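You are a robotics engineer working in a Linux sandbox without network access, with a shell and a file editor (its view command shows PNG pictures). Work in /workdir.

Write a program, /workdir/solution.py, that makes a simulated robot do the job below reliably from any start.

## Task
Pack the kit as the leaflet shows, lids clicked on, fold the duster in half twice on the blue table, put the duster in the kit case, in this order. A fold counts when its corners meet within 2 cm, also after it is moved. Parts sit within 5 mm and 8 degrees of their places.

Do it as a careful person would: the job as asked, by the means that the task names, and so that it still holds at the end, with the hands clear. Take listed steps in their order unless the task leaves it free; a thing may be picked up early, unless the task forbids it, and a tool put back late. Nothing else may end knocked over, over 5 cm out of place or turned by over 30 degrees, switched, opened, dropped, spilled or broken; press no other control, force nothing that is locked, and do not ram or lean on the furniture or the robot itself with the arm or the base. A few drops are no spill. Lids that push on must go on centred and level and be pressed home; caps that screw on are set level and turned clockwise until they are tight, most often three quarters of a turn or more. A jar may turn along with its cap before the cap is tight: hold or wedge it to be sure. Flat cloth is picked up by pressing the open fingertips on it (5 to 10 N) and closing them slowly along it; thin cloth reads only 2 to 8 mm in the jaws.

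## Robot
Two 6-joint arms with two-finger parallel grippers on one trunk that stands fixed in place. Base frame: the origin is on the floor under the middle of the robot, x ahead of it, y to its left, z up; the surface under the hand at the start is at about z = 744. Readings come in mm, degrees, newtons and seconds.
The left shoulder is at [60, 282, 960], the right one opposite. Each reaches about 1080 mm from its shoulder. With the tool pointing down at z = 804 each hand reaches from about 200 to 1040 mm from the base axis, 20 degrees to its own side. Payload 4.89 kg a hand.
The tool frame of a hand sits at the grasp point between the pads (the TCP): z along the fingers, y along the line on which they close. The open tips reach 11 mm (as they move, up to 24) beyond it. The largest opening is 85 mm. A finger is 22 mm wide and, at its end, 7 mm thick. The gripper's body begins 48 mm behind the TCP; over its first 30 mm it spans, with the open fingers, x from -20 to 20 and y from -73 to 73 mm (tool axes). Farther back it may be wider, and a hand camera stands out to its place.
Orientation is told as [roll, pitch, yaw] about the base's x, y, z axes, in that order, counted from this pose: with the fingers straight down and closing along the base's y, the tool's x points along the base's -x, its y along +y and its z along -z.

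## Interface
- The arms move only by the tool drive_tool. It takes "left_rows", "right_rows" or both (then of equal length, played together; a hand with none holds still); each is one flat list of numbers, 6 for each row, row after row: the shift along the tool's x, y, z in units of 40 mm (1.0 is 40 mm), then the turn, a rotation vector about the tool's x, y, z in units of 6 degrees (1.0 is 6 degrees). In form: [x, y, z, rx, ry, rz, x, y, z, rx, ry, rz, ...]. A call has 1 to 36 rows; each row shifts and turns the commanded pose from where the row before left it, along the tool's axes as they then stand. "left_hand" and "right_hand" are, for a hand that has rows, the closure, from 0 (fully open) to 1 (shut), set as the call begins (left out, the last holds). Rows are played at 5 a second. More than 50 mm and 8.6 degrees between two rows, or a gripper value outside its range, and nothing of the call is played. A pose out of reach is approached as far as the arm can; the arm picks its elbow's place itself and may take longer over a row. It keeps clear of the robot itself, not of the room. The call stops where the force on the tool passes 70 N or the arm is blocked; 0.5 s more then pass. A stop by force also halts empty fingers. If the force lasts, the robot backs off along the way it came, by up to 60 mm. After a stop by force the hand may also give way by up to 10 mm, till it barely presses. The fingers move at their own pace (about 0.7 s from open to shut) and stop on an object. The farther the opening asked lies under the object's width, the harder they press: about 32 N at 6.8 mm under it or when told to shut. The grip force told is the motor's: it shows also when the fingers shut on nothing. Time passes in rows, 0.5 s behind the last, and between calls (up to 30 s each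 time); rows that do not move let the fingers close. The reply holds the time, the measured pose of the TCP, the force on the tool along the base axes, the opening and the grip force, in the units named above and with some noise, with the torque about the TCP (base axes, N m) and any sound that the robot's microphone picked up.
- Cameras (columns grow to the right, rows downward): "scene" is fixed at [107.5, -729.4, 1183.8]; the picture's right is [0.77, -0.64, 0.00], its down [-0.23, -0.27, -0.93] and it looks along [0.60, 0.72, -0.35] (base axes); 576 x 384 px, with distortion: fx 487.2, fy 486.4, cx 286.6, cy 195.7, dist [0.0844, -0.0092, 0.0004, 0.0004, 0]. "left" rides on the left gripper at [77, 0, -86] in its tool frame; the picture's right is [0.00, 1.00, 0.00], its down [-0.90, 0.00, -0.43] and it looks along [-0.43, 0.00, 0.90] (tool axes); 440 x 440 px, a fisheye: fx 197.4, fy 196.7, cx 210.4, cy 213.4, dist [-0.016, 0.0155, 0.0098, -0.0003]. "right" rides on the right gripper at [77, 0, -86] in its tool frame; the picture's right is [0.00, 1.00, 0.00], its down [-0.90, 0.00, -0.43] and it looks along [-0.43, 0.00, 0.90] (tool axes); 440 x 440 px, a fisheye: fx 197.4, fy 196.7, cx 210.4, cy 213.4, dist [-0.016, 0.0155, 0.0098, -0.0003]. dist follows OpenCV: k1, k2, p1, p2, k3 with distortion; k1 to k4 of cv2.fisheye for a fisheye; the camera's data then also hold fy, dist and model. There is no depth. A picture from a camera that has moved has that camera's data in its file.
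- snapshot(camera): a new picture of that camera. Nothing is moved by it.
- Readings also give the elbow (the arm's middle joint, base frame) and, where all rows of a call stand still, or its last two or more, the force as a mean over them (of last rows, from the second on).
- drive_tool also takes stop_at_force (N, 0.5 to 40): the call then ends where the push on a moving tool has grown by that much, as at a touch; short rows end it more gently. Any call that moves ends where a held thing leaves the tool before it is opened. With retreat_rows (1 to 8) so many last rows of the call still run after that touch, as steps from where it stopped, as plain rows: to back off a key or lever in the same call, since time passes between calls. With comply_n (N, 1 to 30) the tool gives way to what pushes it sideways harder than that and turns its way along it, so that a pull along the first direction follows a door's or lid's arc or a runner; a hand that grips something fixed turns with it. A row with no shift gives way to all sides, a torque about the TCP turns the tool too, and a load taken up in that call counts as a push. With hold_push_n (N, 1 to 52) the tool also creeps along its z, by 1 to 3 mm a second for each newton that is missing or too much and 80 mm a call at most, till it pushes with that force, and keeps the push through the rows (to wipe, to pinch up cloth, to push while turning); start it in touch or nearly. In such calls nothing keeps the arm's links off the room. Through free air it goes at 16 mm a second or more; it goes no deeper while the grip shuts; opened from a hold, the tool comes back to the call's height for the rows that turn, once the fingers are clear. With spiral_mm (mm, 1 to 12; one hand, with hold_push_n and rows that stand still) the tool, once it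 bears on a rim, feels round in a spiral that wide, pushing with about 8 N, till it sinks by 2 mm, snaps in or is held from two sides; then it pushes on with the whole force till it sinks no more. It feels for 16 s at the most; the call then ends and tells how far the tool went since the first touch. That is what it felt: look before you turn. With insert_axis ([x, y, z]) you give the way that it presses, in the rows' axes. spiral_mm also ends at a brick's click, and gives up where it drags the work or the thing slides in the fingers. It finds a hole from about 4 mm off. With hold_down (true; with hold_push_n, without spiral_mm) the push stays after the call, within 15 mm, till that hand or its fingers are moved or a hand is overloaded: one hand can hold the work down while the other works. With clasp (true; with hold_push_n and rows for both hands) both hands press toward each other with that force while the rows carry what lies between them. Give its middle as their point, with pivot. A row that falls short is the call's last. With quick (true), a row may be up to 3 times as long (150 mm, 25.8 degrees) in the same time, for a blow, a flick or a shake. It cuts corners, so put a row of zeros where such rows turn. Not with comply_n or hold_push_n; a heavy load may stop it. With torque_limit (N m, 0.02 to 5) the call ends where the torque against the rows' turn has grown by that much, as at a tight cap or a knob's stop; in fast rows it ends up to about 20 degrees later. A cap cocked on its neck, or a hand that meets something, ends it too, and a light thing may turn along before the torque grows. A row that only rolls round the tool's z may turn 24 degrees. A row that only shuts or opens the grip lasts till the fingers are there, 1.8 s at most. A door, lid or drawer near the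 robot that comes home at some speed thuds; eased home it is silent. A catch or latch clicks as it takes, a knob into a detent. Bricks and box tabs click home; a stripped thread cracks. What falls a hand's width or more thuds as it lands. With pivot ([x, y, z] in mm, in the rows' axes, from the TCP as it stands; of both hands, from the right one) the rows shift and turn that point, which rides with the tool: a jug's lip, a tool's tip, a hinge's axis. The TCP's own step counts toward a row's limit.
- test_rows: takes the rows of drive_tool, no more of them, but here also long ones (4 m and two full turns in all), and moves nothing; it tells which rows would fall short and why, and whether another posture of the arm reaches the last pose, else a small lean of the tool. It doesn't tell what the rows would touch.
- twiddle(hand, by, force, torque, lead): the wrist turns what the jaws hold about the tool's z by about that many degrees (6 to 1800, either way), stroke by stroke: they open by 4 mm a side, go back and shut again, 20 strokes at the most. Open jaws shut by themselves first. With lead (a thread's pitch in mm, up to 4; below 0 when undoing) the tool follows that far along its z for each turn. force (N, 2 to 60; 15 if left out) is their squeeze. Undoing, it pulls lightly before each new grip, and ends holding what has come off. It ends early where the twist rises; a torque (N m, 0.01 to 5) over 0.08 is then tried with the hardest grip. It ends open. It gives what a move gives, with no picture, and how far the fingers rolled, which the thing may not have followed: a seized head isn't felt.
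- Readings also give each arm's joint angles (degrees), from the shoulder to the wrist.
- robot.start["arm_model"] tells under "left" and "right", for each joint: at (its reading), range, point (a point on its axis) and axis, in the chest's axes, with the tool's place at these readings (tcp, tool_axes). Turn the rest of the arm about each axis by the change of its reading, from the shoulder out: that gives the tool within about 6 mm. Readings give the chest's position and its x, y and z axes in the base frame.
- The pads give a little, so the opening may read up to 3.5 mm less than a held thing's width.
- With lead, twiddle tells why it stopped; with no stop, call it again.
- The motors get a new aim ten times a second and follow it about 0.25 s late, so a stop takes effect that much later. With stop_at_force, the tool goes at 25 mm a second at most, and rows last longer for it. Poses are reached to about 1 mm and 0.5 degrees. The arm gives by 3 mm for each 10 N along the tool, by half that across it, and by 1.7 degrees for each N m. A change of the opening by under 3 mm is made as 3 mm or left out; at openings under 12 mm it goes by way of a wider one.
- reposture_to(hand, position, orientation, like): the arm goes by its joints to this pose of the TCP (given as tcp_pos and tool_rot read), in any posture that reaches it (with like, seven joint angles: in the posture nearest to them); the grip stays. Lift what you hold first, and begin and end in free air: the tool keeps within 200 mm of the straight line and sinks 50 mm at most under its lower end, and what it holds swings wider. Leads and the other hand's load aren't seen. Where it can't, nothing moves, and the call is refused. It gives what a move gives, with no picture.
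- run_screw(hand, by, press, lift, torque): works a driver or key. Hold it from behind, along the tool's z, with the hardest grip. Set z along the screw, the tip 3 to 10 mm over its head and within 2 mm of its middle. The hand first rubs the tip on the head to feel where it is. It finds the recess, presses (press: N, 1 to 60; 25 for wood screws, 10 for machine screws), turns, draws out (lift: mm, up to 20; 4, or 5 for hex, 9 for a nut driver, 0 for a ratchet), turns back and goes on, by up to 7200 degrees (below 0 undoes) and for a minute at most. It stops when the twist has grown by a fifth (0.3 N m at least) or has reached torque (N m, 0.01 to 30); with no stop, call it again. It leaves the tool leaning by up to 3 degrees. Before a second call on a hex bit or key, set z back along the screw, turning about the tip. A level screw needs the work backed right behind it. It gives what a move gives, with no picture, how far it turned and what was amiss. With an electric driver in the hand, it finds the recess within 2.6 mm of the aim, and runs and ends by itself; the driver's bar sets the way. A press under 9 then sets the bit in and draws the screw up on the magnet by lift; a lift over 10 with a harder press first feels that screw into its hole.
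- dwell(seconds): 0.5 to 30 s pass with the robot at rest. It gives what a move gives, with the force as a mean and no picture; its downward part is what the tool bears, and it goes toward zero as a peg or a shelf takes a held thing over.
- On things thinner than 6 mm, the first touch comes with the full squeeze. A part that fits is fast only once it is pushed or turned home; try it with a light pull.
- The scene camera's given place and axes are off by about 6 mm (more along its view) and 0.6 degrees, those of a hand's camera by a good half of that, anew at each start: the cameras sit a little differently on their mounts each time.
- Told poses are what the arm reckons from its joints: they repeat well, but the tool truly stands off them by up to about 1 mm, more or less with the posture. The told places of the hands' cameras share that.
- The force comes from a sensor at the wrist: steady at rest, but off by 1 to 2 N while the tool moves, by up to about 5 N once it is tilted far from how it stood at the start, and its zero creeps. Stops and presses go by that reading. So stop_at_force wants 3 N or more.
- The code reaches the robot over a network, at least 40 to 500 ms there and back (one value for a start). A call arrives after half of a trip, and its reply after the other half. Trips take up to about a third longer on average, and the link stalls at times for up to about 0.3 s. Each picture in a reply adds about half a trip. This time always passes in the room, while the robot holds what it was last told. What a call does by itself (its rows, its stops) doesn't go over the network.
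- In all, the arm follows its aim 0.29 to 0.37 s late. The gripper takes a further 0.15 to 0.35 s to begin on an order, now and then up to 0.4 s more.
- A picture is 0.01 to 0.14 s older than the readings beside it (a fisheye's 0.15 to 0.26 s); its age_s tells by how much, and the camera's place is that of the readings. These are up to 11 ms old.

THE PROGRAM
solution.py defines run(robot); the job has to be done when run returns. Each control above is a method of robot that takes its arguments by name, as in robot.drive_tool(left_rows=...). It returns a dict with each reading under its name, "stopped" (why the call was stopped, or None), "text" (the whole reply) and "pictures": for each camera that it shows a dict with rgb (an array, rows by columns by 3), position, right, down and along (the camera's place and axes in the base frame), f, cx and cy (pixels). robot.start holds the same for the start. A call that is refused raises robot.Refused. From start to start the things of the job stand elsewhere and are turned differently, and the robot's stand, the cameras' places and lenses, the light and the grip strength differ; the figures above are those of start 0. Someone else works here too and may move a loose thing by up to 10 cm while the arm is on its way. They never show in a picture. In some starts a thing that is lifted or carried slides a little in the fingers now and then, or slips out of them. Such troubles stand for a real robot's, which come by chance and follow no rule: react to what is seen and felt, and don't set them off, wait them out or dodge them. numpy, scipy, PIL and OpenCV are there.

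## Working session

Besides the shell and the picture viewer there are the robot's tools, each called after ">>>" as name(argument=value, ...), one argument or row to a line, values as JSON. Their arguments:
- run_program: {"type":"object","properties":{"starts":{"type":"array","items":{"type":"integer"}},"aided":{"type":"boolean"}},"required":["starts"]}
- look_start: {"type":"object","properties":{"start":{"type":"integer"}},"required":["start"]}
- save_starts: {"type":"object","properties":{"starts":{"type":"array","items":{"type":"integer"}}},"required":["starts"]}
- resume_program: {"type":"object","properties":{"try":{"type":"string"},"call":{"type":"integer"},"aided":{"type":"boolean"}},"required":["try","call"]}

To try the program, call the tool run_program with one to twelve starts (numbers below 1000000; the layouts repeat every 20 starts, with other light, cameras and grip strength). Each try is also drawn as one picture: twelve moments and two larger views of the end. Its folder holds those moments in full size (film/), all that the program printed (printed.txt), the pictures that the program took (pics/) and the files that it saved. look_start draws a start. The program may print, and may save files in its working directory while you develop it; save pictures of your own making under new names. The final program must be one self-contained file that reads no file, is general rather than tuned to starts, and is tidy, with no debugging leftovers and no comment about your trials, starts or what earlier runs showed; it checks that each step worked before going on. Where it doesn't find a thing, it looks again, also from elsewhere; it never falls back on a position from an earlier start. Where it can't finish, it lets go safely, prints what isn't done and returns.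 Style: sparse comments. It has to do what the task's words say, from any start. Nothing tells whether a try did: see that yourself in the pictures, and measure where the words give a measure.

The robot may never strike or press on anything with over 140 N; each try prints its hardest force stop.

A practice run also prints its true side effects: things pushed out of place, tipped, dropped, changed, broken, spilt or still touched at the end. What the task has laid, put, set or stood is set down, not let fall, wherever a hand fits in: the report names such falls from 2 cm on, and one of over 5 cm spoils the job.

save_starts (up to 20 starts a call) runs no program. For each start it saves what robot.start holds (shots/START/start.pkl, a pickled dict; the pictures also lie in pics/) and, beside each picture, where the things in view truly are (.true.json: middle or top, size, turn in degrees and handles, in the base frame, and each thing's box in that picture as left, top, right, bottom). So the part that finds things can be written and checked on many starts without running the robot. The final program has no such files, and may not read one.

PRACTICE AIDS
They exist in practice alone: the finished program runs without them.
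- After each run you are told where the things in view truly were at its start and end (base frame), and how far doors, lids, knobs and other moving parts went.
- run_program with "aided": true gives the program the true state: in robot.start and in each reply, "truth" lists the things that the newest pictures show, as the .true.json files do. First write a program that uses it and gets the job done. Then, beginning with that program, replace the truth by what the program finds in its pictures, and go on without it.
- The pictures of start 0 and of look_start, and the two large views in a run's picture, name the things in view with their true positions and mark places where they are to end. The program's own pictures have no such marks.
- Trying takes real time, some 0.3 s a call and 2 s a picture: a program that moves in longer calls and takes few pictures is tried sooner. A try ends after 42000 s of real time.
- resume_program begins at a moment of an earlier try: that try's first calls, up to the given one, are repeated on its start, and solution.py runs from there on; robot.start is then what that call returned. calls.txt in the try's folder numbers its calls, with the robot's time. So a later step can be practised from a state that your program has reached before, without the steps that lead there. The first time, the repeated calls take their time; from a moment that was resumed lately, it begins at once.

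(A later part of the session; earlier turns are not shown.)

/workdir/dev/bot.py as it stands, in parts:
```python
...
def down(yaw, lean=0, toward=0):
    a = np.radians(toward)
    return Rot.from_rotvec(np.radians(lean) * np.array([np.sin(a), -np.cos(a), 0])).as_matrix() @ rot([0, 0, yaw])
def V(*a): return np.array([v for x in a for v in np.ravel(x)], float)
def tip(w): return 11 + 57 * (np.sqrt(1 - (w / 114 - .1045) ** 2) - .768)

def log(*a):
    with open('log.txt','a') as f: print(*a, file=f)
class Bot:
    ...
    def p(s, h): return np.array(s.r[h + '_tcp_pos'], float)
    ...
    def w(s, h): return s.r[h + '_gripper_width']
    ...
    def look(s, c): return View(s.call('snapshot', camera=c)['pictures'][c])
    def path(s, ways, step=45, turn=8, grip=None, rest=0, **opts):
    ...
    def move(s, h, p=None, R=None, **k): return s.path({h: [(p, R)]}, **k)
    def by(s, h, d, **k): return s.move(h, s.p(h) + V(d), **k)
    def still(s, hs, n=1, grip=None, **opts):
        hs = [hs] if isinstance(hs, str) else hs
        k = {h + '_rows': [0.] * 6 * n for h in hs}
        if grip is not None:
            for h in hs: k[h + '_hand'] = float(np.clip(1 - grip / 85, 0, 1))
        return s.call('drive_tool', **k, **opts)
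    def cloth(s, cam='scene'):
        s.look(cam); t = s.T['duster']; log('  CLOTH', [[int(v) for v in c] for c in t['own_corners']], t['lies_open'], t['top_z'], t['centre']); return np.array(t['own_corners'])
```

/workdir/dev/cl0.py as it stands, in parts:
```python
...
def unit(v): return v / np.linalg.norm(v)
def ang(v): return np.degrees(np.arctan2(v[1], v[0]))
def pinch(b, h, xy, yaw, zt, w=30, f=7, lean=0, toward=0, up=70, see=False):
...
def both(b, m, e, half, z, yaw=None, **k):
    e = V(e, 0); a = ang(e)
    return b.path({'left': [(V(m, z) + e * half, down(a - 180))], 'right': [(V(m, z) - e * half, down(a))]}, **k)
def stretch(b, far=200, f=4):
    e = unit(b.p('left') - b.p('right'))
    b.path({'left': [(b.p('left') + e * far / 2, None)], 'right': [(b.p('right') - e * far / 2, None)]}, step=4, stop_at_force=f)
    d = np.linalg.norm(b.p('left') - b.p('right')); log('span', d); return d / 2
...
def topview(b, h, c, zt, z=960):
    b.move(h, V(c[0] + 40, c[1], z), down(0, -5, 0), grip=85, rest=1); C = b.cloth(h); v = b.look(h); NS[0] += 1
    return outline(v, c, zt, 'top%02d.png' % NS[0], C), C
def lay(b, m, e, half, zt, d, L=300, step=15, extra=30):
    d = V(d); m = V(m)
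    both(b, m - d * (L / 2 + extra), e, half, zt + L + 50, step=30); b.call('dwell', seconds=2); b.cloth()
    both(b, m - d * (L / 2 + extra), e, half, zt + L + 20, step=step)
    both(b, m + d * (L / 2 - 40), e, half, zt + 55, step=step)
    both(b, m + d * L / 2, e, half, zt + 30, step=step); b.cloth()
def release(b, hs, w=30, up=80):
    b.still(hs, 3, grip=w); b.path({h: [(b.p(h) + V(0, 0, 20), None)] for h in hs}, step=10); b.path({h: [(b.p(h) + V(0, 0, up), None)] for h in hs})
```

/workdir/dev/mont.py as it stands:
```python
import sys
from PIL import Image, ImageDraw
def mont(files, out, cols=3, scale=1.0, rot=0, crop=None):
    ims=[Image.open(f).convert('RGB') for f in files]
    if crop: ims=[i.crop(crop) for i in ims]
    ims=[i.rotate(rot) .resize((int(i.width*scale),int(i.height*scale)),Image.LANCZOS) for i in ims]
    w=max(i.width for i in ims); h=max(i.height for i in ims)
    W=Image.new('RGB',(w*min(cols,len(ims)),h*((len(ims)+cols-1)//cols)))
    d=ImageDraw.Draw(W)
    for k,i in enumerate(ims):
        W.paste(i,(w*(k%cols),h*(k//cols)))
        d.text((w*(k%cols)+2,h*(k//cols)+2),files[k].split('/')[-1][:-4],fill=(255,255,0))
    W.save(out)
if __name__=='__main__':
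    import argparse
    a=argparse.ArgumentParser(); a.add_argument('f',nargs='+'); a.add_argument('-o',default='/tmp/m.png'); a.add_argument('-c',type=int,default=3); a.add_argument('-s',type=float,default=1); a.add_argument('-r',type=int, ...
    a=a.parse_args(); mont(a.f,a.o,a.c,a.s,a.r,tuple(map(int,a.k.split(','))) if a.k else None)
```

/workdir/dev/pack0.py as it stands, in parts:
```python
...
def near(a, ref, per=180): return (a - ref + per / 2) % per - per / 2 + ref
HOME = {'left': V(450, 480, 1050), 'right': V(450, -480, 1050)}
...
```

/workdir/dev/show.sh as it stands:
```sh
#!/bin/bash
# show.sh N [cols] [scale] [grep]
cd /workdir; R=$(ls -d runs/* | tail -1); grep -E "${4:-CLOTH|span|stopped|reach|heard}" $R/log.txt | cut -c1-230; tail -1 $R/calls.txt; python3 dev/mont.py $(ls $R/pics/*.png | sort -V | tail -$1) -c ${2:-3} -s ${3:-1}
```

View /tmp/m.png

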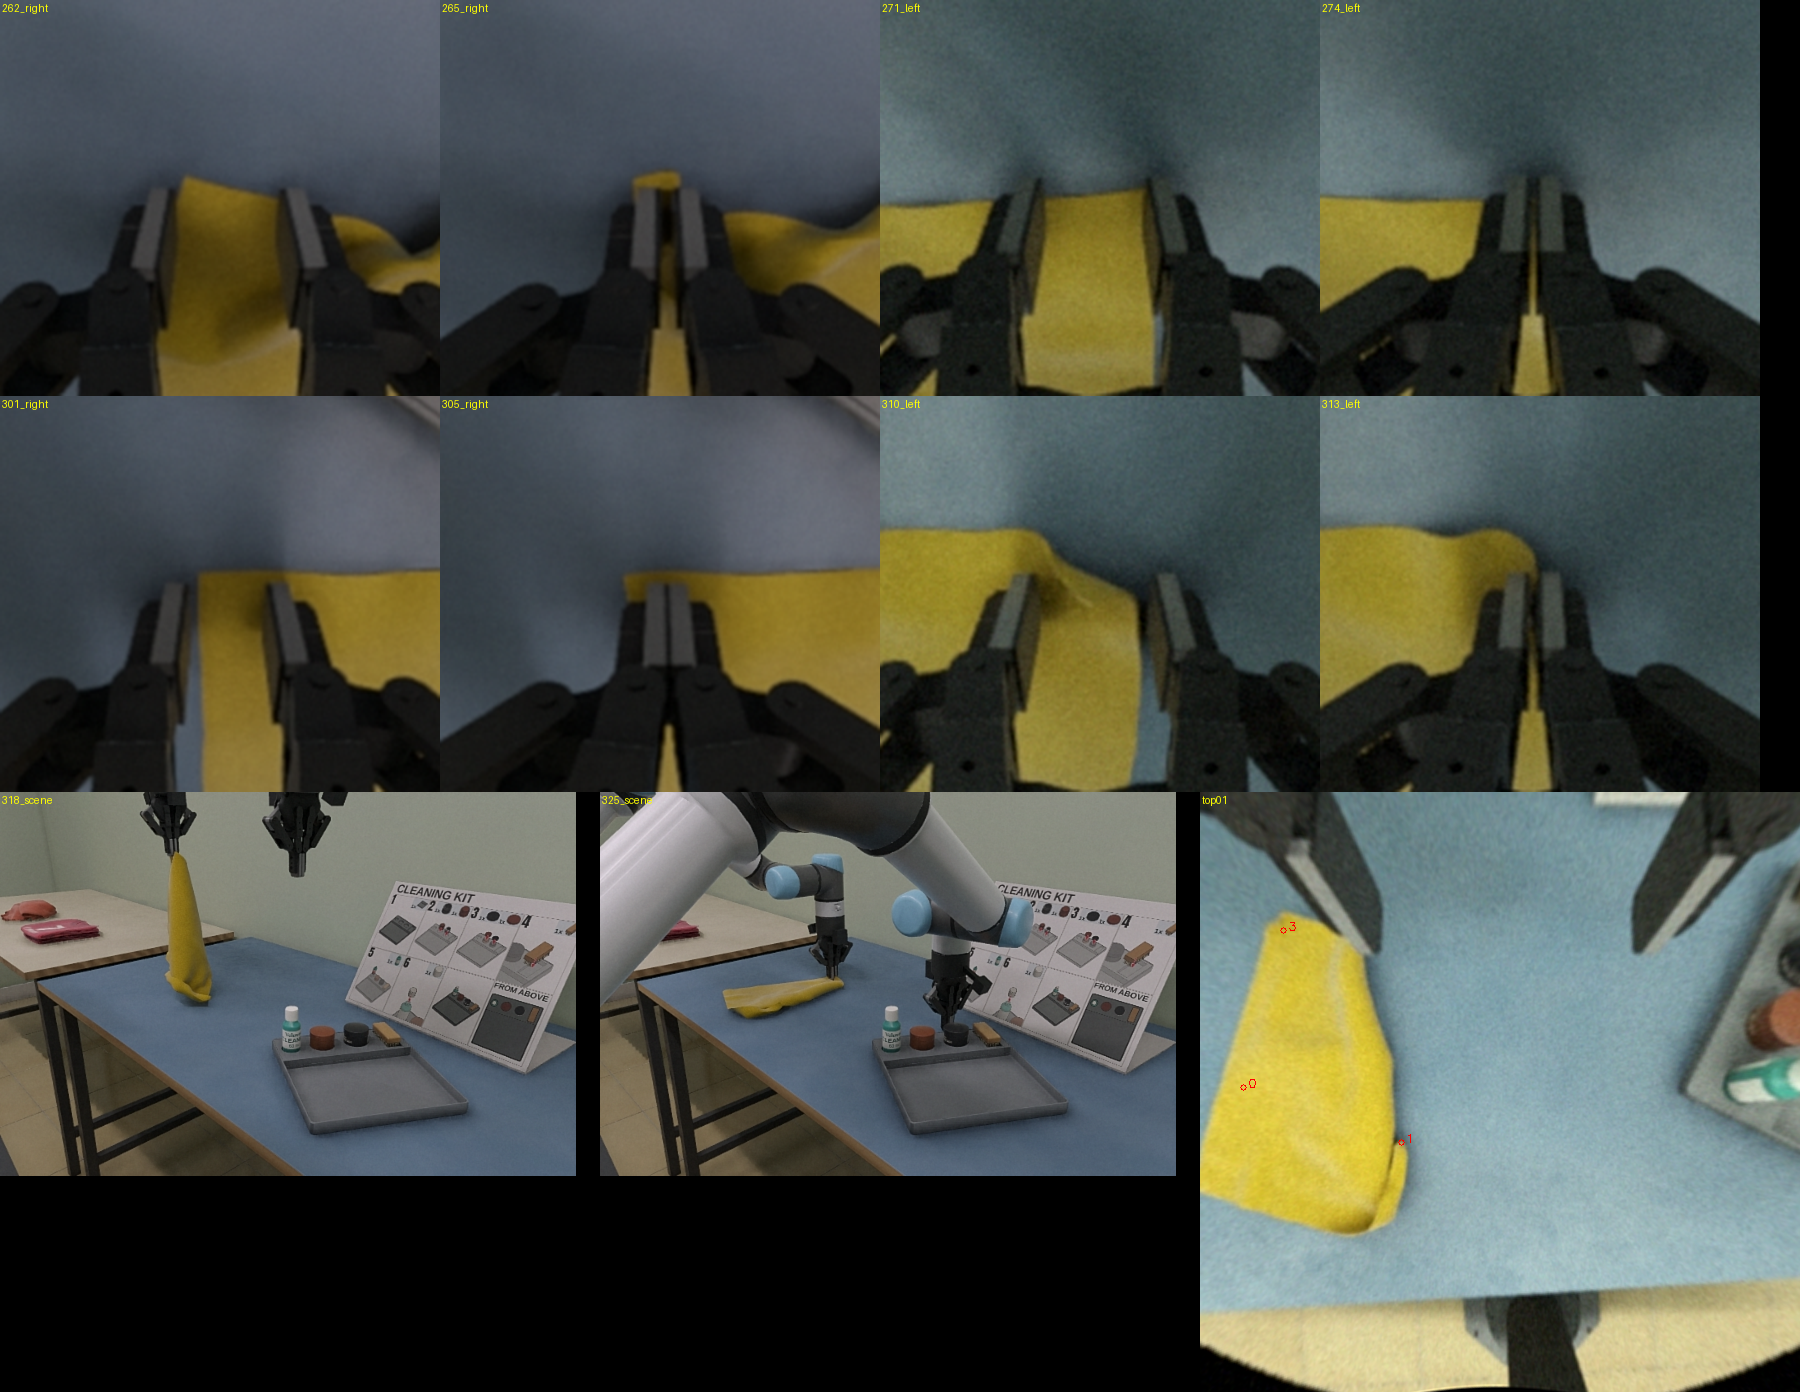

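```bash
cd /workdir; cat > dev/stack.py <<'EOF'
import sys
from PIL import Image
I=[Image.open(k) for k in sys.argv[1:]]; W=Image.new('RGB',(max(i.width for i in I),sum(i.height for i in I))); y=0
for i in I: W.paste(i,(0,y)); y+=i.height
W.save('/tmp/m.png')
EOF
cat > solution.py <<'EOF'
import sys; sys.path.insert(0, '/workdir/dev')
from cl0 import *
def run(robot):
    b = Bot(robot); zt = 744
    b.move('left', [700, 240, 900], down(-90))
    b.move('right', [700, -50, 900], down(90))
    pinch(b, 'right', V(734 - 14, -51 + 12), 90, zt, w=34); b.cloth()
    assert b.w('right') > .8
    pinch(b, 'left', V(738 - 14, 238 - 20), -90, zt, w=34); b.cloth()
    both(b, [640, 130], [0, 1], 120, 1100, step=25); b.cloth()
    hf = stretch(b, 70) - 6; b.cloth()
    lay(b, [640, 130], [0, 1], hf, zt, [1, 0], L=290)
    release(b, ['right', 'left']); b.move('right', HOME['right'], down(0))
    K, C = topview(b, 'left', [620, 130], zt)
EOF
```

```text
(no output)
```

>>> resume_program(
  try="011_start0",
  call=250,
  aided=true,
)

```text
start 0: the program ran to its end; ended at 561 s after 34 calls; force stops 0; side effects: none; picture: runs/013_start0/film.png
truly, at the start (base frame, mm): kit case middle [675.0, -247.0, 755.0], turned -24.0 degrees; cleaner bottle middle [567.0, 92.0, 788.0], turned -39.0 degrees; suede brush middle [522.0, 364.0, 760.0], turned -90.0 degrees; brown cream jar middle [545.0, 181.0, 763.0], turned 136.0 degrees; black cream jar middle [627.0, -17.0, 763.0], turned -140.0 degrees; bottle cap middle [759.0, 98.0, 755.0], turned -77.0 degrees; brown jar lid middle [510.0, 271.0, 750.0], turned 9.0 degrees; black jar lid middle [748.0, 8.0, 750.0], turned -51.0 degrees; duster middle [761.0, 336.0, 765.0], its own corners [[684.0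, 399.0, 749.0], [746.0, 334.0, 745.0], [716.0, 282.0, 745.0], [852.0, 423.0, 745.0]], 28% lying open; blue table top [781.0, -2.0, 744.0], turned -87.0 degrees; kit case top [657.0, -286.0, 748.0], turned -24.0 degrees
truly, at the end (base frame, mm): kit case middle [671.0, -248.0, 755.0], turned -26.0 degrees; cleaner bottle middle [626.0, -123.0, 797.0], turned -21.0 degrees; suede brush middle [794.0, -205.0, 769.0], turned -25.0 degrees; brown cream jar middle [680.0, -149.0, 772.0], turned 146.0 degrees; black cream jar middle [740.0, -178.0, 772.0], turned -125.0 degrees; bottle cap middle [626.0, -123.0, 835.0], turned -73.0 degrees; brown jar lid middle [680.0, -149.0, 789.0], turned 9.0 degrees; black jar lid middle [740.0, -178.0, 789.0], turned -53.0 degrees; duster middle [667.0, 139.0, 746.0], its own corners [[807.0, -10.0, 745.0], [524.0, -2.0, 760.0], [527.0, 288.0, 745.0], [815.0, 278.0, 750.0]], 97% lying open; blue table top [781.0, -2.0, 744.0], turned -87.0 degrees; kit case top [652.0, -286.0, 748.0], turned -26.0 degrees
```

```bash
cd /workdir; dev/show.sh 6 3 1 "CLOTH|span|reach|hand': 1.0"; R=$(ls -d runs/* | tail -1); python3 dev/mont.py $(ls $R/pics/*scene.png | tail -3 | sed -n '1p;3p') $R/top01.png -c 4 -s 0.9
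```

```text
517.8 [5.1] {'right_hand': 1.0, 'hold_push_n': 7} r [720.6, -38.3, 769.7] [0.1, -0.2, 90.0] F[-0.9, -0.9, 6.1] w2.3 g32
  CLOTH [[721, -50, 754], [508, -51, 769], [502, 229, 751], [726, 228, 762]] 0.86 769.0 [600.0, 90.0, 747.0]
528.2 [6.7] {'left_hand': 1.0, 'hold_push_n': 7} l [723.5, 217.6, 770.6] [-0.2, 0.0, -90.0] F[0.3, -1.5, 6.5] w2.3 g32
  CLOTH [[721, -50, 754], [511, -36, 768], [524, 244, 751], [724, 232, 766]] 0.82 768.0 [609.0, 98.0, 748.0]
  CLOTH [[640, -2, 1076], [613, 4, 818], [615, 287, 821], [640, 266, 1087]] 0.13 1090.0 [637.0, 140.0, 952.0]
span 266.4020457879406
  CLOTH [[640, -15, 1076], [623, -1, 818], [628, 284, 819], [640, 278, 1086]] 0.08 1090.0 [639.0, 136.0, 957.0]
  CLOTH [[465, -10, 1059], [442, 2, 801], [450, 287, 805], [466, 273, 1072]] 0.11 1073.0 [464.0, 138.0, 938.0]
  CLOTH [[785, -10, 750], [524, -3, 760], [527, 288, 745], [785, 271, 762]] 0.93 764.0 [666.0, 138.0, 747.0]
  CLOTH [[807, -10, 745], [524, -2, 760], [527, 288, 745], [815, 278, 750]] 0.97 760.0 [667.0, 139.0, 746.0]
284 561.3 s snapshot
```

View /tmp/m.png

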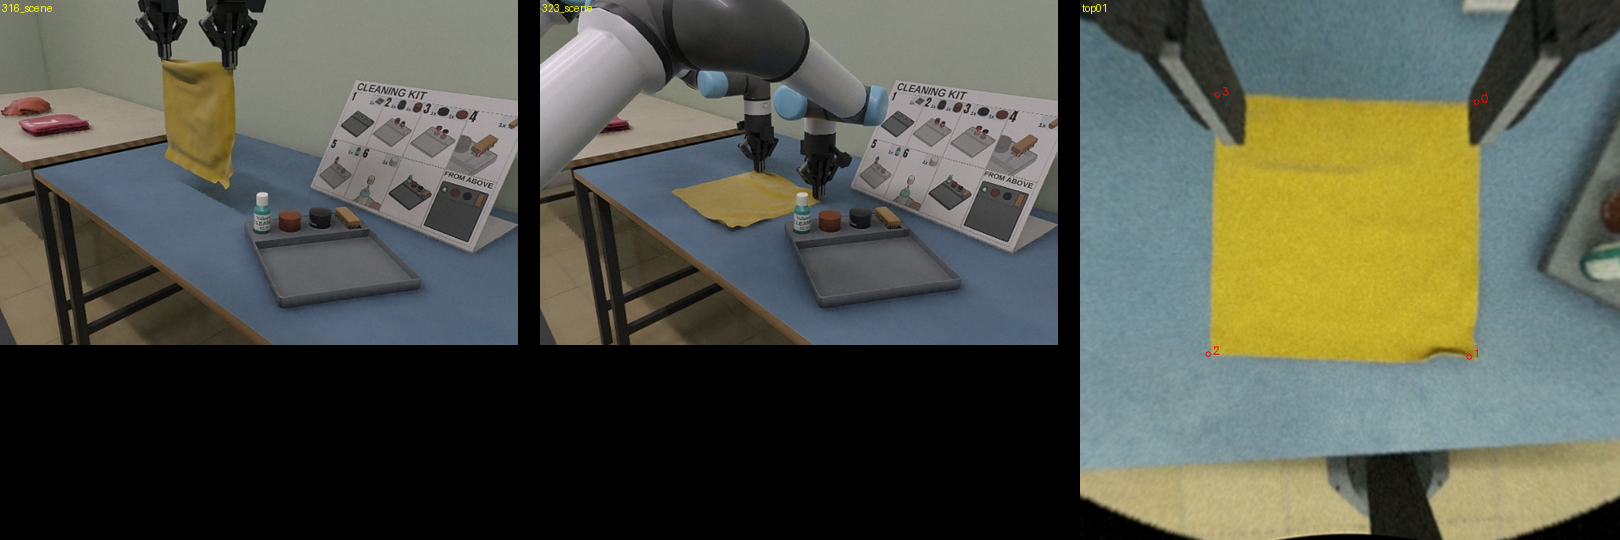

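```bash
cd /workdir
cat >> dev/cl0.py <<'EOF'
def pinch2(b, pts, Rs, zt, w=34, f=7, up=60):
    at = lambda h, dz: V(pts[h], zt + dz + 11 * np.hypot(*Rs[h][:2, 2])) - Rs[h][:, 2] * tip(w)
    b.path({h: [(at(h, up), Rs[h])] for h in pts}, grip=w); b.path({h: [(at(h, 10), Rs[h])] for h in pts}, step=25, rest=1)
    b.still(list(pts), 5, hold_push_n=f); b.still(list(pts), 5, grip=0, hold_push_n=f)
    b.path({h: [(b.p(h) + V(0, 0, 12), None)] for h in pts}, step=6); log('WIDTH', [b.w(h) for h in pts])
def tips(b, h): return b.p(h) + b.R(h)[:, 2] * 24.5
def fold(b, src, dst, Rs, zt, hgt, end=6, tilt=0, n=8, step=15):
    hs = list(src); ways = {h: [] for h in hs}
    d = unit(np.mean([dst[h] - src[h] for h in hs], 0))
    for t in np.linspace(0, 1, n + 1)[1:]:
        for h in hs:
            R = Rot.from_rotvec(np.radians(tilt * t) * V(-d[1], d[0], 0)).as_matrix() @ Rs[h]
            u = (1 - np.cos(np.pi * t)) / 2 * .5 + t * .5
            ways[h].append((V(src[h] + (dst[h] - src[h]) * u, zt + 8 + (end - 8) * t + hgt * np.sin(np.pi * t)) - R[:, 2] * 24.5, R))
    b.path(ways, step=step, rest=1); return V(d, 0)
EOF
cat > solution.py <<'EOF'
import sys; sys.path.insert(0, '/workdir/dev')
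from cl0 import *
def run(robot):
    b = Bot(robot); zt = 744; H = ['left', 'right']
    Rs = {'left': down(-90), 'right': down(90)}
    b.path({'left': [([540, 280, 900], Rs['left'])], 'right': [([540, 0, 950], Rs['right'])]})
    src = {'left': V(527 + 14, 288 - 12), 'right': V(523 + 14, -2 + 12)}
    pinch2(b, src, Rs, zt); C = b.cloth()
    dst = {'left': C[3, :2] + V(-27, -12), 'right': C[0, :2] + V(-27, 12)}
    d = fold(b, src, dst, Rs, zt, 100, end=8); b.cloth(); b.look('left'); b.look('right')
    b.still(H, 3, grip=24); b.cloth(); b.look('left'); b.look('right')
    b.path({h: [(b.p(h) + d * 45, None), (b.p(h) + d * 60 + Z * 40, None)] for h in H}, step=8); b.cloth(); b.look('left'); b.look('right')
    b.move('right', HOME['right'] , down(0))
    K, C = topview(b, 'left', [700, 130], zt)
EOF
```

```text
(no output)
```

>>> resume_program(
  try="013_start0",
  call=284,
  aided=true,
)

```text
start 0: the program ran to its end; ended at 599 s after 23 calls; force stops 0; side effects: none; picture: runs/014_start0/film.png
truly, at the start (base frame, mm): kit case middle [675.0, -247.0, 755.0], turned -24.0 degrees; cleaner bottle middle [567.0, 92.0, 788.0], turned -39.0 degrees; suede brush middle [522.0, 364.0, 760.0], turned -90.0 degrees; brown cream jar middle [545.0, 181.0, 763.0], turned 136.0 degrees; black cream jar middle [627.0, -17.0, 763.0], turned -140.0 degrees; bottle cap middle [759.0, 98.0, 755.0], turned -77.0 degrees; brown jar lid middle [510.0, 271.0, 750.0], turned 9.0 degrees; black jar lid middle [748.0, 8.0, 750.0], turned -51.0 degrees; duster middle [761.0, 336.0, 765.0], its own corners [[684.0, 399.0, 749.0], [746.0, 334.0, 745.0], [716.0, 282.0, 745.0], [852.0, 423.0, 745.0]], 28% lying open; blue table top [781.0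, -2.0, 744.0], turned -87.0 degrees; kit case top [657.0, -286.0, 748.0], turned -24.0 degrees
truly, at the end (base frame, mm): kit case middle [671.0, -248.0, 755.0], turned -26.0 degrees; cleaner bottle middle [626.0, -123.0, 797.0], turned -21.0 degrees; suede brush middle [794.0, -205.0, 769.0], turned -25.0 degrees; brown cream jar middle [680.0, -149.0, 772.0], turned 146.0 degrees; black cream jar middle [740.0, -178.0, 772.0], turned -125.0 degrees; bottle cap middle [626.0, -123.0, 835.0], turned -73.0 degrees; brown jar lid middle [680.0, -149.0, 789.0], turned 9.0 degrees; black jar lid middle [740.0, -178.0, 789.0], turned -53.0 degrees; duster middle [760.0, 143.0, 747.0], its own corners [[796.0, -14.0, 745.0], [796.0, -16.0, 752.0], [847.0, 270.0, 765.0], [861.0, 273.0, 748.0]], 51% lying open; blue table top [781.0, -2.0, 744.0], turned -87.0 degrees; kit case top [652.0, -286.0, 748.0], turned -26.0 degrees; kit leaflet middle [1003.0, -207.0, 880.0], turned -91.0 degrees
```

```bash
cd /workdir; dev/show.sh 6 3 1 "CLOTH|span|reach|WIDTH"; R=$(ls -d runs/* | tail -1); python3 dev/mont.py $(ls $R/pics/*left.png | tail -5 | head -3) $R/top01.png  $(ls $R/pics/*right.png | tail -3) -c 4 -s 0.8
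```

```text
WIDTH [2.3, 1.6]
  CLOTH [[793, -15, 745], [537, -2, 766], [540, 288, 756], [803, 279, 749]] 0.93 768.0 [655.0, 137.0, 747.0]
  CLOTH [[806, -12, 745], [766, -15, 764], [775, 279, 752], [802, 279, 755]] 0.5 764.0 [732.0, 133.0, 748.0]
  CLOTH [[805, -12, 745], [770, -3, 782], [768, 269, 770], [809, 279, 747]] 0.5 782.0 [735.0, 133.0, 748.0]
  CLOTH [[796, -14, 745], [796, -16, 752], [847, 270, 765], [861, 273, 748]] 0.51 765.0 [760.0, 143.0, 747.0]
  CLOTH [[796, -14, 745], [796, -16, 752], [847, 270, 765], [861, 273, 748]] 0.51 765.0 [760.0, 143.0, 747.0]
307 599.1 s snapshot
```

View /tmp/m.png

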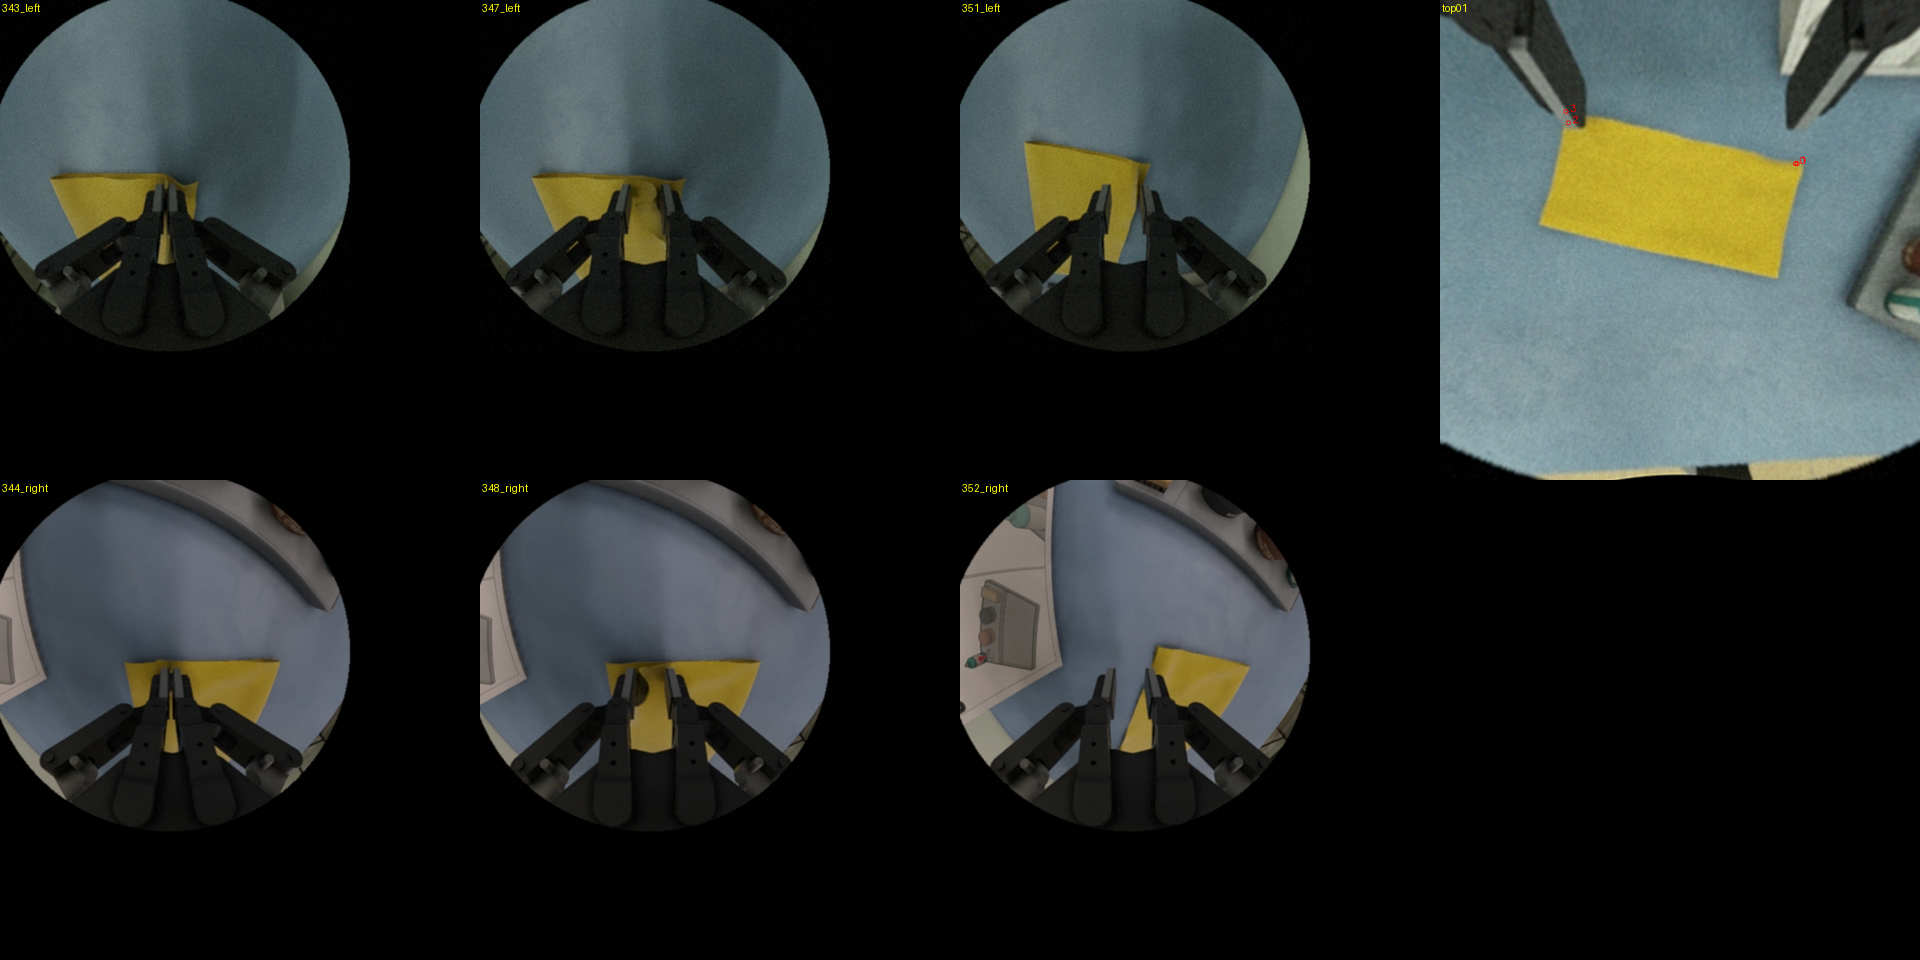

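```bash
cd /workdir; cat > solution.py <<'EOF'
import sys; sys.path.insert(0, '/workdir/dev')
from cl0 import *
def run(robot):
    b = Bot(robot); zt = 744; h = 'left'; H = [h]
    K, C = topview(b, 'left', [730, 130], zt)
    (c, sz, a) = cv2.minAreaRect(K.astype(np.float32)); B = cv2.boxPoints((c, sz, a)).astype(float); log(B)
    M = [(B[i] + B[(i + 1) % 4]) / 2 for i in range(4) if np.linalg.norm(B[i] - B[(i + 1) % 4]) < 200]
    M.sort(key=lambda m: m[1]); d = unit(M[1] - M[0])
    Rs = {h: down(near(ang(d) + 90, 0))}
    src = {h: M[0] + d * 17}
    pinch2(b, src, Rs, zt, w=40); C = b.cloth(); b.look(h)
    dst = {h: M[1] - d * 30}
    d = fold(b, src, dst, Rs, zt, 100, end=14); b.cloth(); b.look(h)
    b.still(H, 3, grip=30); b.cloth(); b.look(h)
    b.path({h: [(b.p(h) + d * 15 + Z * 5, None), (b.p(h) + d * 45 + Z * 8, None), (b.p(h) + d * 60 + Z * 40, None)] for h in H}, step=8); b.cloth(); b.look(h)
    K, C = topview(b, 'left', [780, 200], zt)
EOF
```

```text
(no output)
```

>>> resume_program(
  try="014_start0",
  call=307,
  aided=true,
)

```text
start 0: the program ran to its end; ended at 625 s after 22 calls; force stops 0; side effects: none; picture: runs/015_start0/film.png
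truly, at the start (base frame, mm): kit case middle [675.0, -247.0, 755.0], turned -24.0 degrees; cleaner bottle middle [567.0, 92.0, 788.0], turned -39.0 degrees; suede brush middle [522.0, 364.0, 760.0], turned -90.0 degrees; brown cream jar middle [545.0, 181.0, 763.0], turned 136.0 degrees; black cream jar middle [627.0, -17.0, 763.0], turned -140.0 degrees; bottle cap middle [759.0, 98.0, 755.0], turned -77.0 degrees; brown jar lid middle [510.0, 271.0, 750.0], turned 9.0 degrees; black jar lid middle [748.0, 8.0, 750.0], turned -51.0 degrees; duster middle [761.0, 336.0, 765.0], its own corners [[684.0, 399.0, 749.0], [746.0, 334.0, 745.0], [716.0, 282.0, 745.0], [852.0, 423.0, 745.0]], 28% lying open; blue table top [781.0, -2.0, 744.0], turned -87.0 degrees; kit case top [657.0, -286.0, 748.0], turned -24.0 degrees
truly, at the end (base frame, mm): kit case middle [671.0, -248.0, 755.0], turned -26.0 degrees; cleaner bottle middle [626.0, -123.0, 797.0], turned -21.0 degrees; suede brush middle [794.0, -205.0, 769.0], turned -25.0 degrees; brown cream jar middle [680.0, -149.0, 772.0], turned 146.0 degrees; black cream jar middle [740.0, -178.0, 772.0], turned -125.0 degrees; bottle cap middle [626.0, -123.0, 835.0], turned -73.0 degrees; brown jar lid middle [680.0, -149.0, 789.0], turned 9.0 degrees; black jar lid middle [740.0, -178.0, 789.0], turned -53.0 degrees; duster middle [779.0, 224.0, 750.0], its own corners [[836.0, 285.0, 757.0], [866.0, 298.0, 755.0], [857.0, 252.0, 753.0], [860.0, 255.0, 745.0]], 28% lying open; blue table top [781.0, -2.0, 744.0], turned -87.0 degrees; kit case top [652.0, -286.0, 748.0], turned -26.0 degrees
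```

```bash
cd /workdir; dev/show.sh 6 3 1 "CLOTH|span|reach|WIDTH"; R=$(ls -d runs/* | tail -1); python3 dev/mont.py $(ls $R/pics/*left.png | tail -6 | head -4) $R/top02.png  -c 5 -s 0.7
```

```text
  CLOTH [[796, -14, 745], [796, -16, 752], [847, 270, 765], [861, 273, 748]] 0.51 765.0 [760.0, 143.0, 747.0]
WIDTH [3.1]
  CLOTH [[771, -27, 745], [768, -27, 750], [844, 251, 766], [859, 255, 748]] 0.48 771.0 [757.0, 126.0, 748.0]
  CLOTH [[825, 229, 768], [835, 240, 792], [858, 252, 752], [859, 255, 746]] 0.22 792.0 [779.0, 218.0, 752.0]
  CLOTH [[801, 221, 787], [851, 265, 793], [858, 252, 751], [860, 255, 745]] 0.22 793.0 [779.0, 218.0, 752.0]
  CLOTH [[836, 285, 757], [866, 298, 755], [857, 252, 753], [860, 255, 745]] 0.28 774.0 [779.0, 224.0, 750.0]
  CLOTH [[836, 285, 757], [866, 298, 755], [857, 252, 753], [860, 255, 745]] 0.28 774.0 [779.0, 224.0, 750.0]
329 624.6 s snapshot
```

View /tmp/m.png

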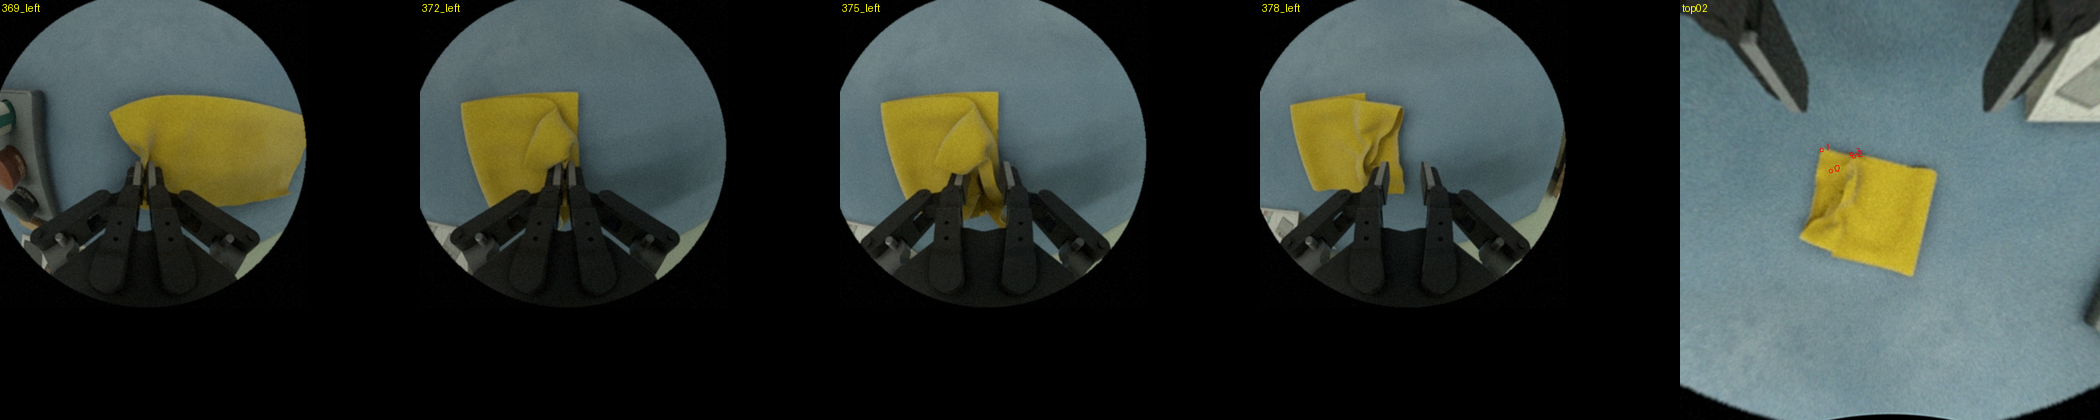

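```bash
cd /workdir; cat >> dev/cl0.py <<'EOF'
def rect(K):
    B = cv2.boxPoints(cv2.minAreaRect(K.astype(np.float32))).astype(float)
    a, c = B[1] - B[0], B[2] - B[1]
    if np.linalg.norm(a) < np.linalg.norm(c): a, c = c, a
    return B.mean(0), unit(a), np.linalg.norm(a), np.linalg.norm(c)
def hang_lay(b, H, d, zt, Lh=145, extra=40, step=12, end=5, back=None):
    d = V(d, 0); P = {h: V(b.p(h)[:2], zt + 24.5) for h in H}
    b.path({h: [(P[h] + Z * (Lh + 25), None)] for h in H}, step=20); b.cloth()
    s = -d * (Lh / 2 + extra if back is None else back)
    b.path({h: [(P[h] + s + Z * (Lh + 25), None)] for h in H}, step=20, rest=5); b.cloth()
    b.path({h: [(P[h] + s + Z * (Lh + 5), None), (P[h] + s + d * (Lh * .9) + Z * 25, None), (P[h] + s + d * (Lh + extra) + Z * end, None)] for h in H}, step=step); b.cloth()
    return d
EOF
cat > solution.py <<'EOF'
import sys; sys.path.insert(0, '/workdir/dev')
from cl0 import *
def run(robot):
    b = Bot(robot); zt = 744; H = ['left', 'right']
    C = b.cloth()
    Rs = {'left': down(-90), 'right': down(90)}
    b.path({'left': [([640, 280, 900], Rs['left'])], 'right': [([640, 0, 950], Rs['right'])]})
    src = {'left': (C[2, :2] + C[3, :2]) / 2 + V(0, -14), 'right': (C[0, :2] + C[1, :2]) / 2 + V(0, 14)}
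    pinch2(b, src, Rs, zt, w=50); C = b.cloth()
    d = hang_lay(b, H, [-1, 0], zt)
    b.still(H, 3, grip=30); b.cloth()
    b.path({h: [(b.p(h) + Z * 80, None)] for h in H}, step=15)
    b.move('right', HOME['right'] , down(0))
    K, C = topview(b, 'left', [650, 130], zt)
    m, a, l, w = rect(K); log(m, a, l, w); a *= np.sign(a[1]); h = 'left'
    pinch2(b, {h: m}, {h: down(near(ang(a) + 90, 0))}, zt, w=50); b.cloth(); b.look(h)
    d = hang_lay(b, [h], a, zt)
    b.still([h], 3, grip=30); b.cloth()
    b.by(h, Z * 80, step=15)
    K, C = topview(b, 'left', [650, 130], zt)
EOF
```

```text
(no output)
```

>>> resume_program(
  try="013_start0",
  call=284,
  aided=true,
)

```text
start 0: the program ran to its end; ended at 630 s after 40 calls; force stops 0; side effects: none; picture: runs/016_start0/film.png
truly, at the start (base frame, mm): kit case middle [675.0, -247.0, 755.0], turned -24.0 degrees; cleaner bottle middle [567.0, 92.0, 788.0], turned -39.0 degrees; suede brush middle [522.0, 364.0, 760.0], turned -90.0 degrees; brown cream jar middle [545.0, 181.0, 763.0], turned 136.0 degrees; black cream jar middle [627.0, -17.0, 763.0], turned -140.0 degrees; bottle cap middle [759.0, 98.0, 755.0], turned -77.0 degrees; brown jar lid middle [510.0, 271.0, 750.0], turned 9.0 degrees; black jar lid middle [748.0, 8.0, 750.0], turned -51.0 degrees; duster middle [761.0, 336.0, 765.0], its own corners [[684.0, 399.0, 749.0], [746.0, 334.0, 745.0], [716.0, 282.0, 745.0], [852.0, 423.0, 745.0]], 28% lying open; blue table top [781.0, -2.0, 744.0], turned -87.0 degrees; kit case top [657.0, -286.0, 748.0], turned -24.0 degrees
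truly, at the end (base frame, mm): kit case middle [671.0, -248.0, 755.0], turned -26.0 degrees; cleaner bottle middle [626.0, -123.0, 797.0], turned -21.0 degrees; suede brush middle [794.0, -205.0, 769.0], turned -25.0 degrees; brown cream jar middle [680.0, -149.0, 772.0], turned 146.0 degrees; black cream jar middle [740.0, -178.0, 772.0], turned -125.0 degrees; bottle cap middle [626.0, -123.0, 835.0], turned -73.0 degrees; brown jar lid middle [680.0, -149.0, 789.0], turned 9.0 degrees; black jar lid middle [740.0, -178.0, 789.0], turned -53.0 degrees; duster middle [661.0, 160.0, 750.0], its own corners [[731.0, 86.0, 753.0], [724.0, 85.0, 750.0], [721.0, 86.0, 749.0], [723.0, 93.0, 746.0]], 26% lying open; blue table top [781.0, -2.0, 744.0], turned -87.0 degrees; kit case top [652.0, -286.0, 748.0], turned -26.0 degrees
```

```bash
cd /workdir; dev/show.sh 6 3 1 "CLOTH|span|reach|WIDTH"; R=$(ls -d runs/* | tail -1); python3 dev/mont.py $(ls $R/pics/*scene.png | tail -10 | sed -n '3p;4p') $R/top01.png $(ls $R/pics/*scene.png | tail -10 | sed -n '8p;9p') $R/top02.png  -c 3 -s 0.7
```

```text
  CLOTH [[807, -10, 745], [524, -2, 760], [527, 288, 745], [815, 278, 750]] 0.97 760.0 [667.0, 139.0, 746.0]
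WIDTH [2.7, 2.7]
  CLOTH [[795, -11, 745], [542, -3, 760], [541, 287, 745], [800, 283, 748]] 0.88 769.0 [668.0, 139.0, 748.0]
  CLOTH [[663, -10, 783], [632, 1, 793], [658, 285, 783], [688, 282, 785]] 0.1 929.0 [667.0, 138.0, 850.0]
  CLOTH [[780, -10, 783], [754, -1, 790], [777, 285, 783], [806, 281, 786]] 0.09 928.0 [781.0, 138.0, 849.0]
  CLOTH [[724, -11, 745], [721, -10, 745], [726, 284, 745], [729, 284, 748]] 0.49 763.0 [659.0, 138.0, 747.0]
  CLOTH [[724, -11, 745], [722, -10, 745], [726, 284, 745], [730, 284, 749]] 0.51 758.0 [659.0, 138.0, 747.0]
  CLOTH [[724, -11, 745], [722, -10, 745], [726, 284, 745], [730, 284, 749]] 0.51 758.0 [658.0, 138.0, 747.0]
WIDTH [3.9]
  CLOTH [[722, 13, 745], [720, 13, 745], [726, 264, 745], [729, 264, 749]] 0.43 778.0 [658.0, 140.0, 750.0]
  CLOTH [[717, 121, 784], [712, 126, 779], [705, 126, 779], [719, 158, 780]] 0.08 930.0 [657.0, 135.0, 852.0]
  CLOTH [[713, 4, 784], [705, 6, 779], [700, 9, 780], [716, 39, 780]] 0.08 931.0 [653.0, 22.0, 852.0]
  CLOTH [[731, 85, 754], [723, 84, 751], [720, 85, 750], [723, 92, 747]] 0.23 778.0 [661.0, 158.0, 750.0]
  CLOTH [[731, 86, 753], [724, 85, 750], [721, 86, 749], [723, 93, 746]] 0.25 774.0 [661.0, 159.0, 750.0]
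  CLOTH [[731, 86, 753], [724, 85, 750], [721, 86, 749], [723, 93, 746]] 0.26 771.0 [661.0, 160.0, 750.0]
324 629.9 s snapshot
```

View /tmp/m.png

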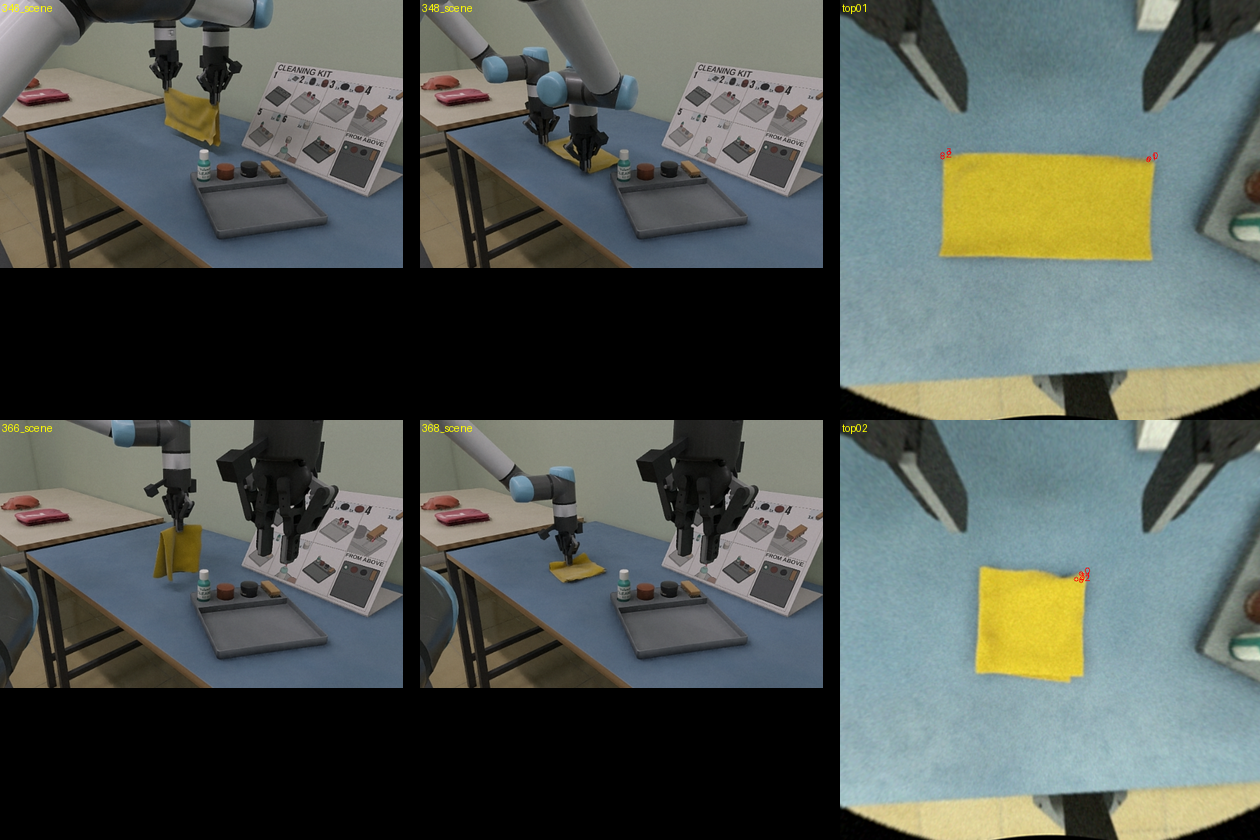

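```bash
cd /workdir
cat > solution.py <<'EOF'
import sys; sys.path.insert(0, '/workdir/dev')
from cl0 import *
def run(robot):
    b = Bot(robot); zt = 744; h = 'right'
    b.move('left', HOME['left'], down(0))
    K, C = topview(b, 'right', [620, 150], zt)
    ytop = K[np.abs(K[:, 0] - 660) < 20, 1].max(); log(ytop)
    pinch2(b, {h: V(660, ytop - 20)}, {h: down(0)}, zt, w=50); b.cloth(); b.look(h)
    b.by(h, V(0, 0, 160), step=15); b.cloth()
    a = np.radians(-26); ex = V(np.cos(a), np.sin(a)); c = V(652, -286); zf = 748
    R = down(-26 + 90); d = -ex
    b.move(h, V(b.p(h)[:2], zt + 330), step=30)
    b.move(h, V(c - d * 95, zt + 330), R, step=25); b.cloth()
    b.move(h, V(c - d * 95, zf + 24 + 150), step=20, rest=5); b.cloth()
    b.path({h: [(V(c + d * 30, zf + 24 + 30), None), (V(c + d * 65, zf + 24 + 8), None)]}, step=12); b.cloth()
    b.still(h, 3, grip=35); b.cloth(); b.by(h, Z * 100, step=15)
    K, C = topview(b, h, c, zt)
EOF
```

```text
(no output)
```

>>> resume_program(
  try="016_start0",
  call=324,
  aided=true,
)

```text
start 0: the program ran to its end; ended at 674 s after 26 calls; force stops 0; side effects: none; picture: runs/017_start0/film.png
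truly, at the start (base frame, mm): kit case middle [675.0, -247.0, 755.0], turned -24.0 degrees; cleaner bottle middle [567.0, 92.0, 788.0], turned -39.0 degrees; suede brush middle [522.0, 364.0, 760.0], turned -90.0 degrees; brown cream jar middle [545.0, 181.0, 763.0], turned 136.0 degrees; black cream jar middle [627.0, -17.0, 763.0], turned -140.0 degrees; bottle cap middle [759.0, 98.0, 755.0], turned -77.0 degrees; brown jar lid middle [510.0, 271.0, 750.0], turned 9.0 degrees; black jar lid middle [748.0, 8.0, 750.0], turned -51.0 degrees; duster middle [761.0, 336.0, 765.0], its own corners [[684.0, 399.0, 749.0], [746.0, 334.0, 745.0], [716.0, 282.0, 745.0], [852.0, 423.0, 745.0]], 28% lying open; blue table top [781.0, -2.0, 744.0], turned -87.0 degrees; kit case top [657.0, -286.0, 748.0], turned -24.0 degrees
truly, at the end (base frame, mm): kit case middle [671.0, -248.0, 755.0], turned -26.0 degrees; cleaner bottle middle [626.0, -123.0, 797.0], turned -21.0 degrees; suede brush middle [794.0, -205.0, 769.0], turned -25.0 degrees; brown cream jar middle [680.0, -149.0, 772.0], turned 146.0 degrees; black cream jar middle [740.0, -178.0, 772.0], turned -125.0 degrees; bottle cap middle [626.0, -123.0, 835.0], turned -73.0 degrees; brown jar lid middle [680.0, -149.0, 789.0], turned 9.0 degrees; black jar lid middle [740.0, -178.0, 789.0], turned -53.0 degrees; duster middle [633.0, -277.0, 755.0], its own corners [[714.0, -264.0, 753.0], [713.0, -267.0, 753.0], [730.0, -254.0, 760.0], [722.0, -245.0, 751.0]], 26% lying open; blue table top [781.0, -2.0, 744.0], turned -87.0 degrees; kit case top [652.0, -286.0, 748.0], turned -26.0 degrees; kit leaflet middle [1003.0, -207.0, 880.0], turned -91.0 degrees
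```

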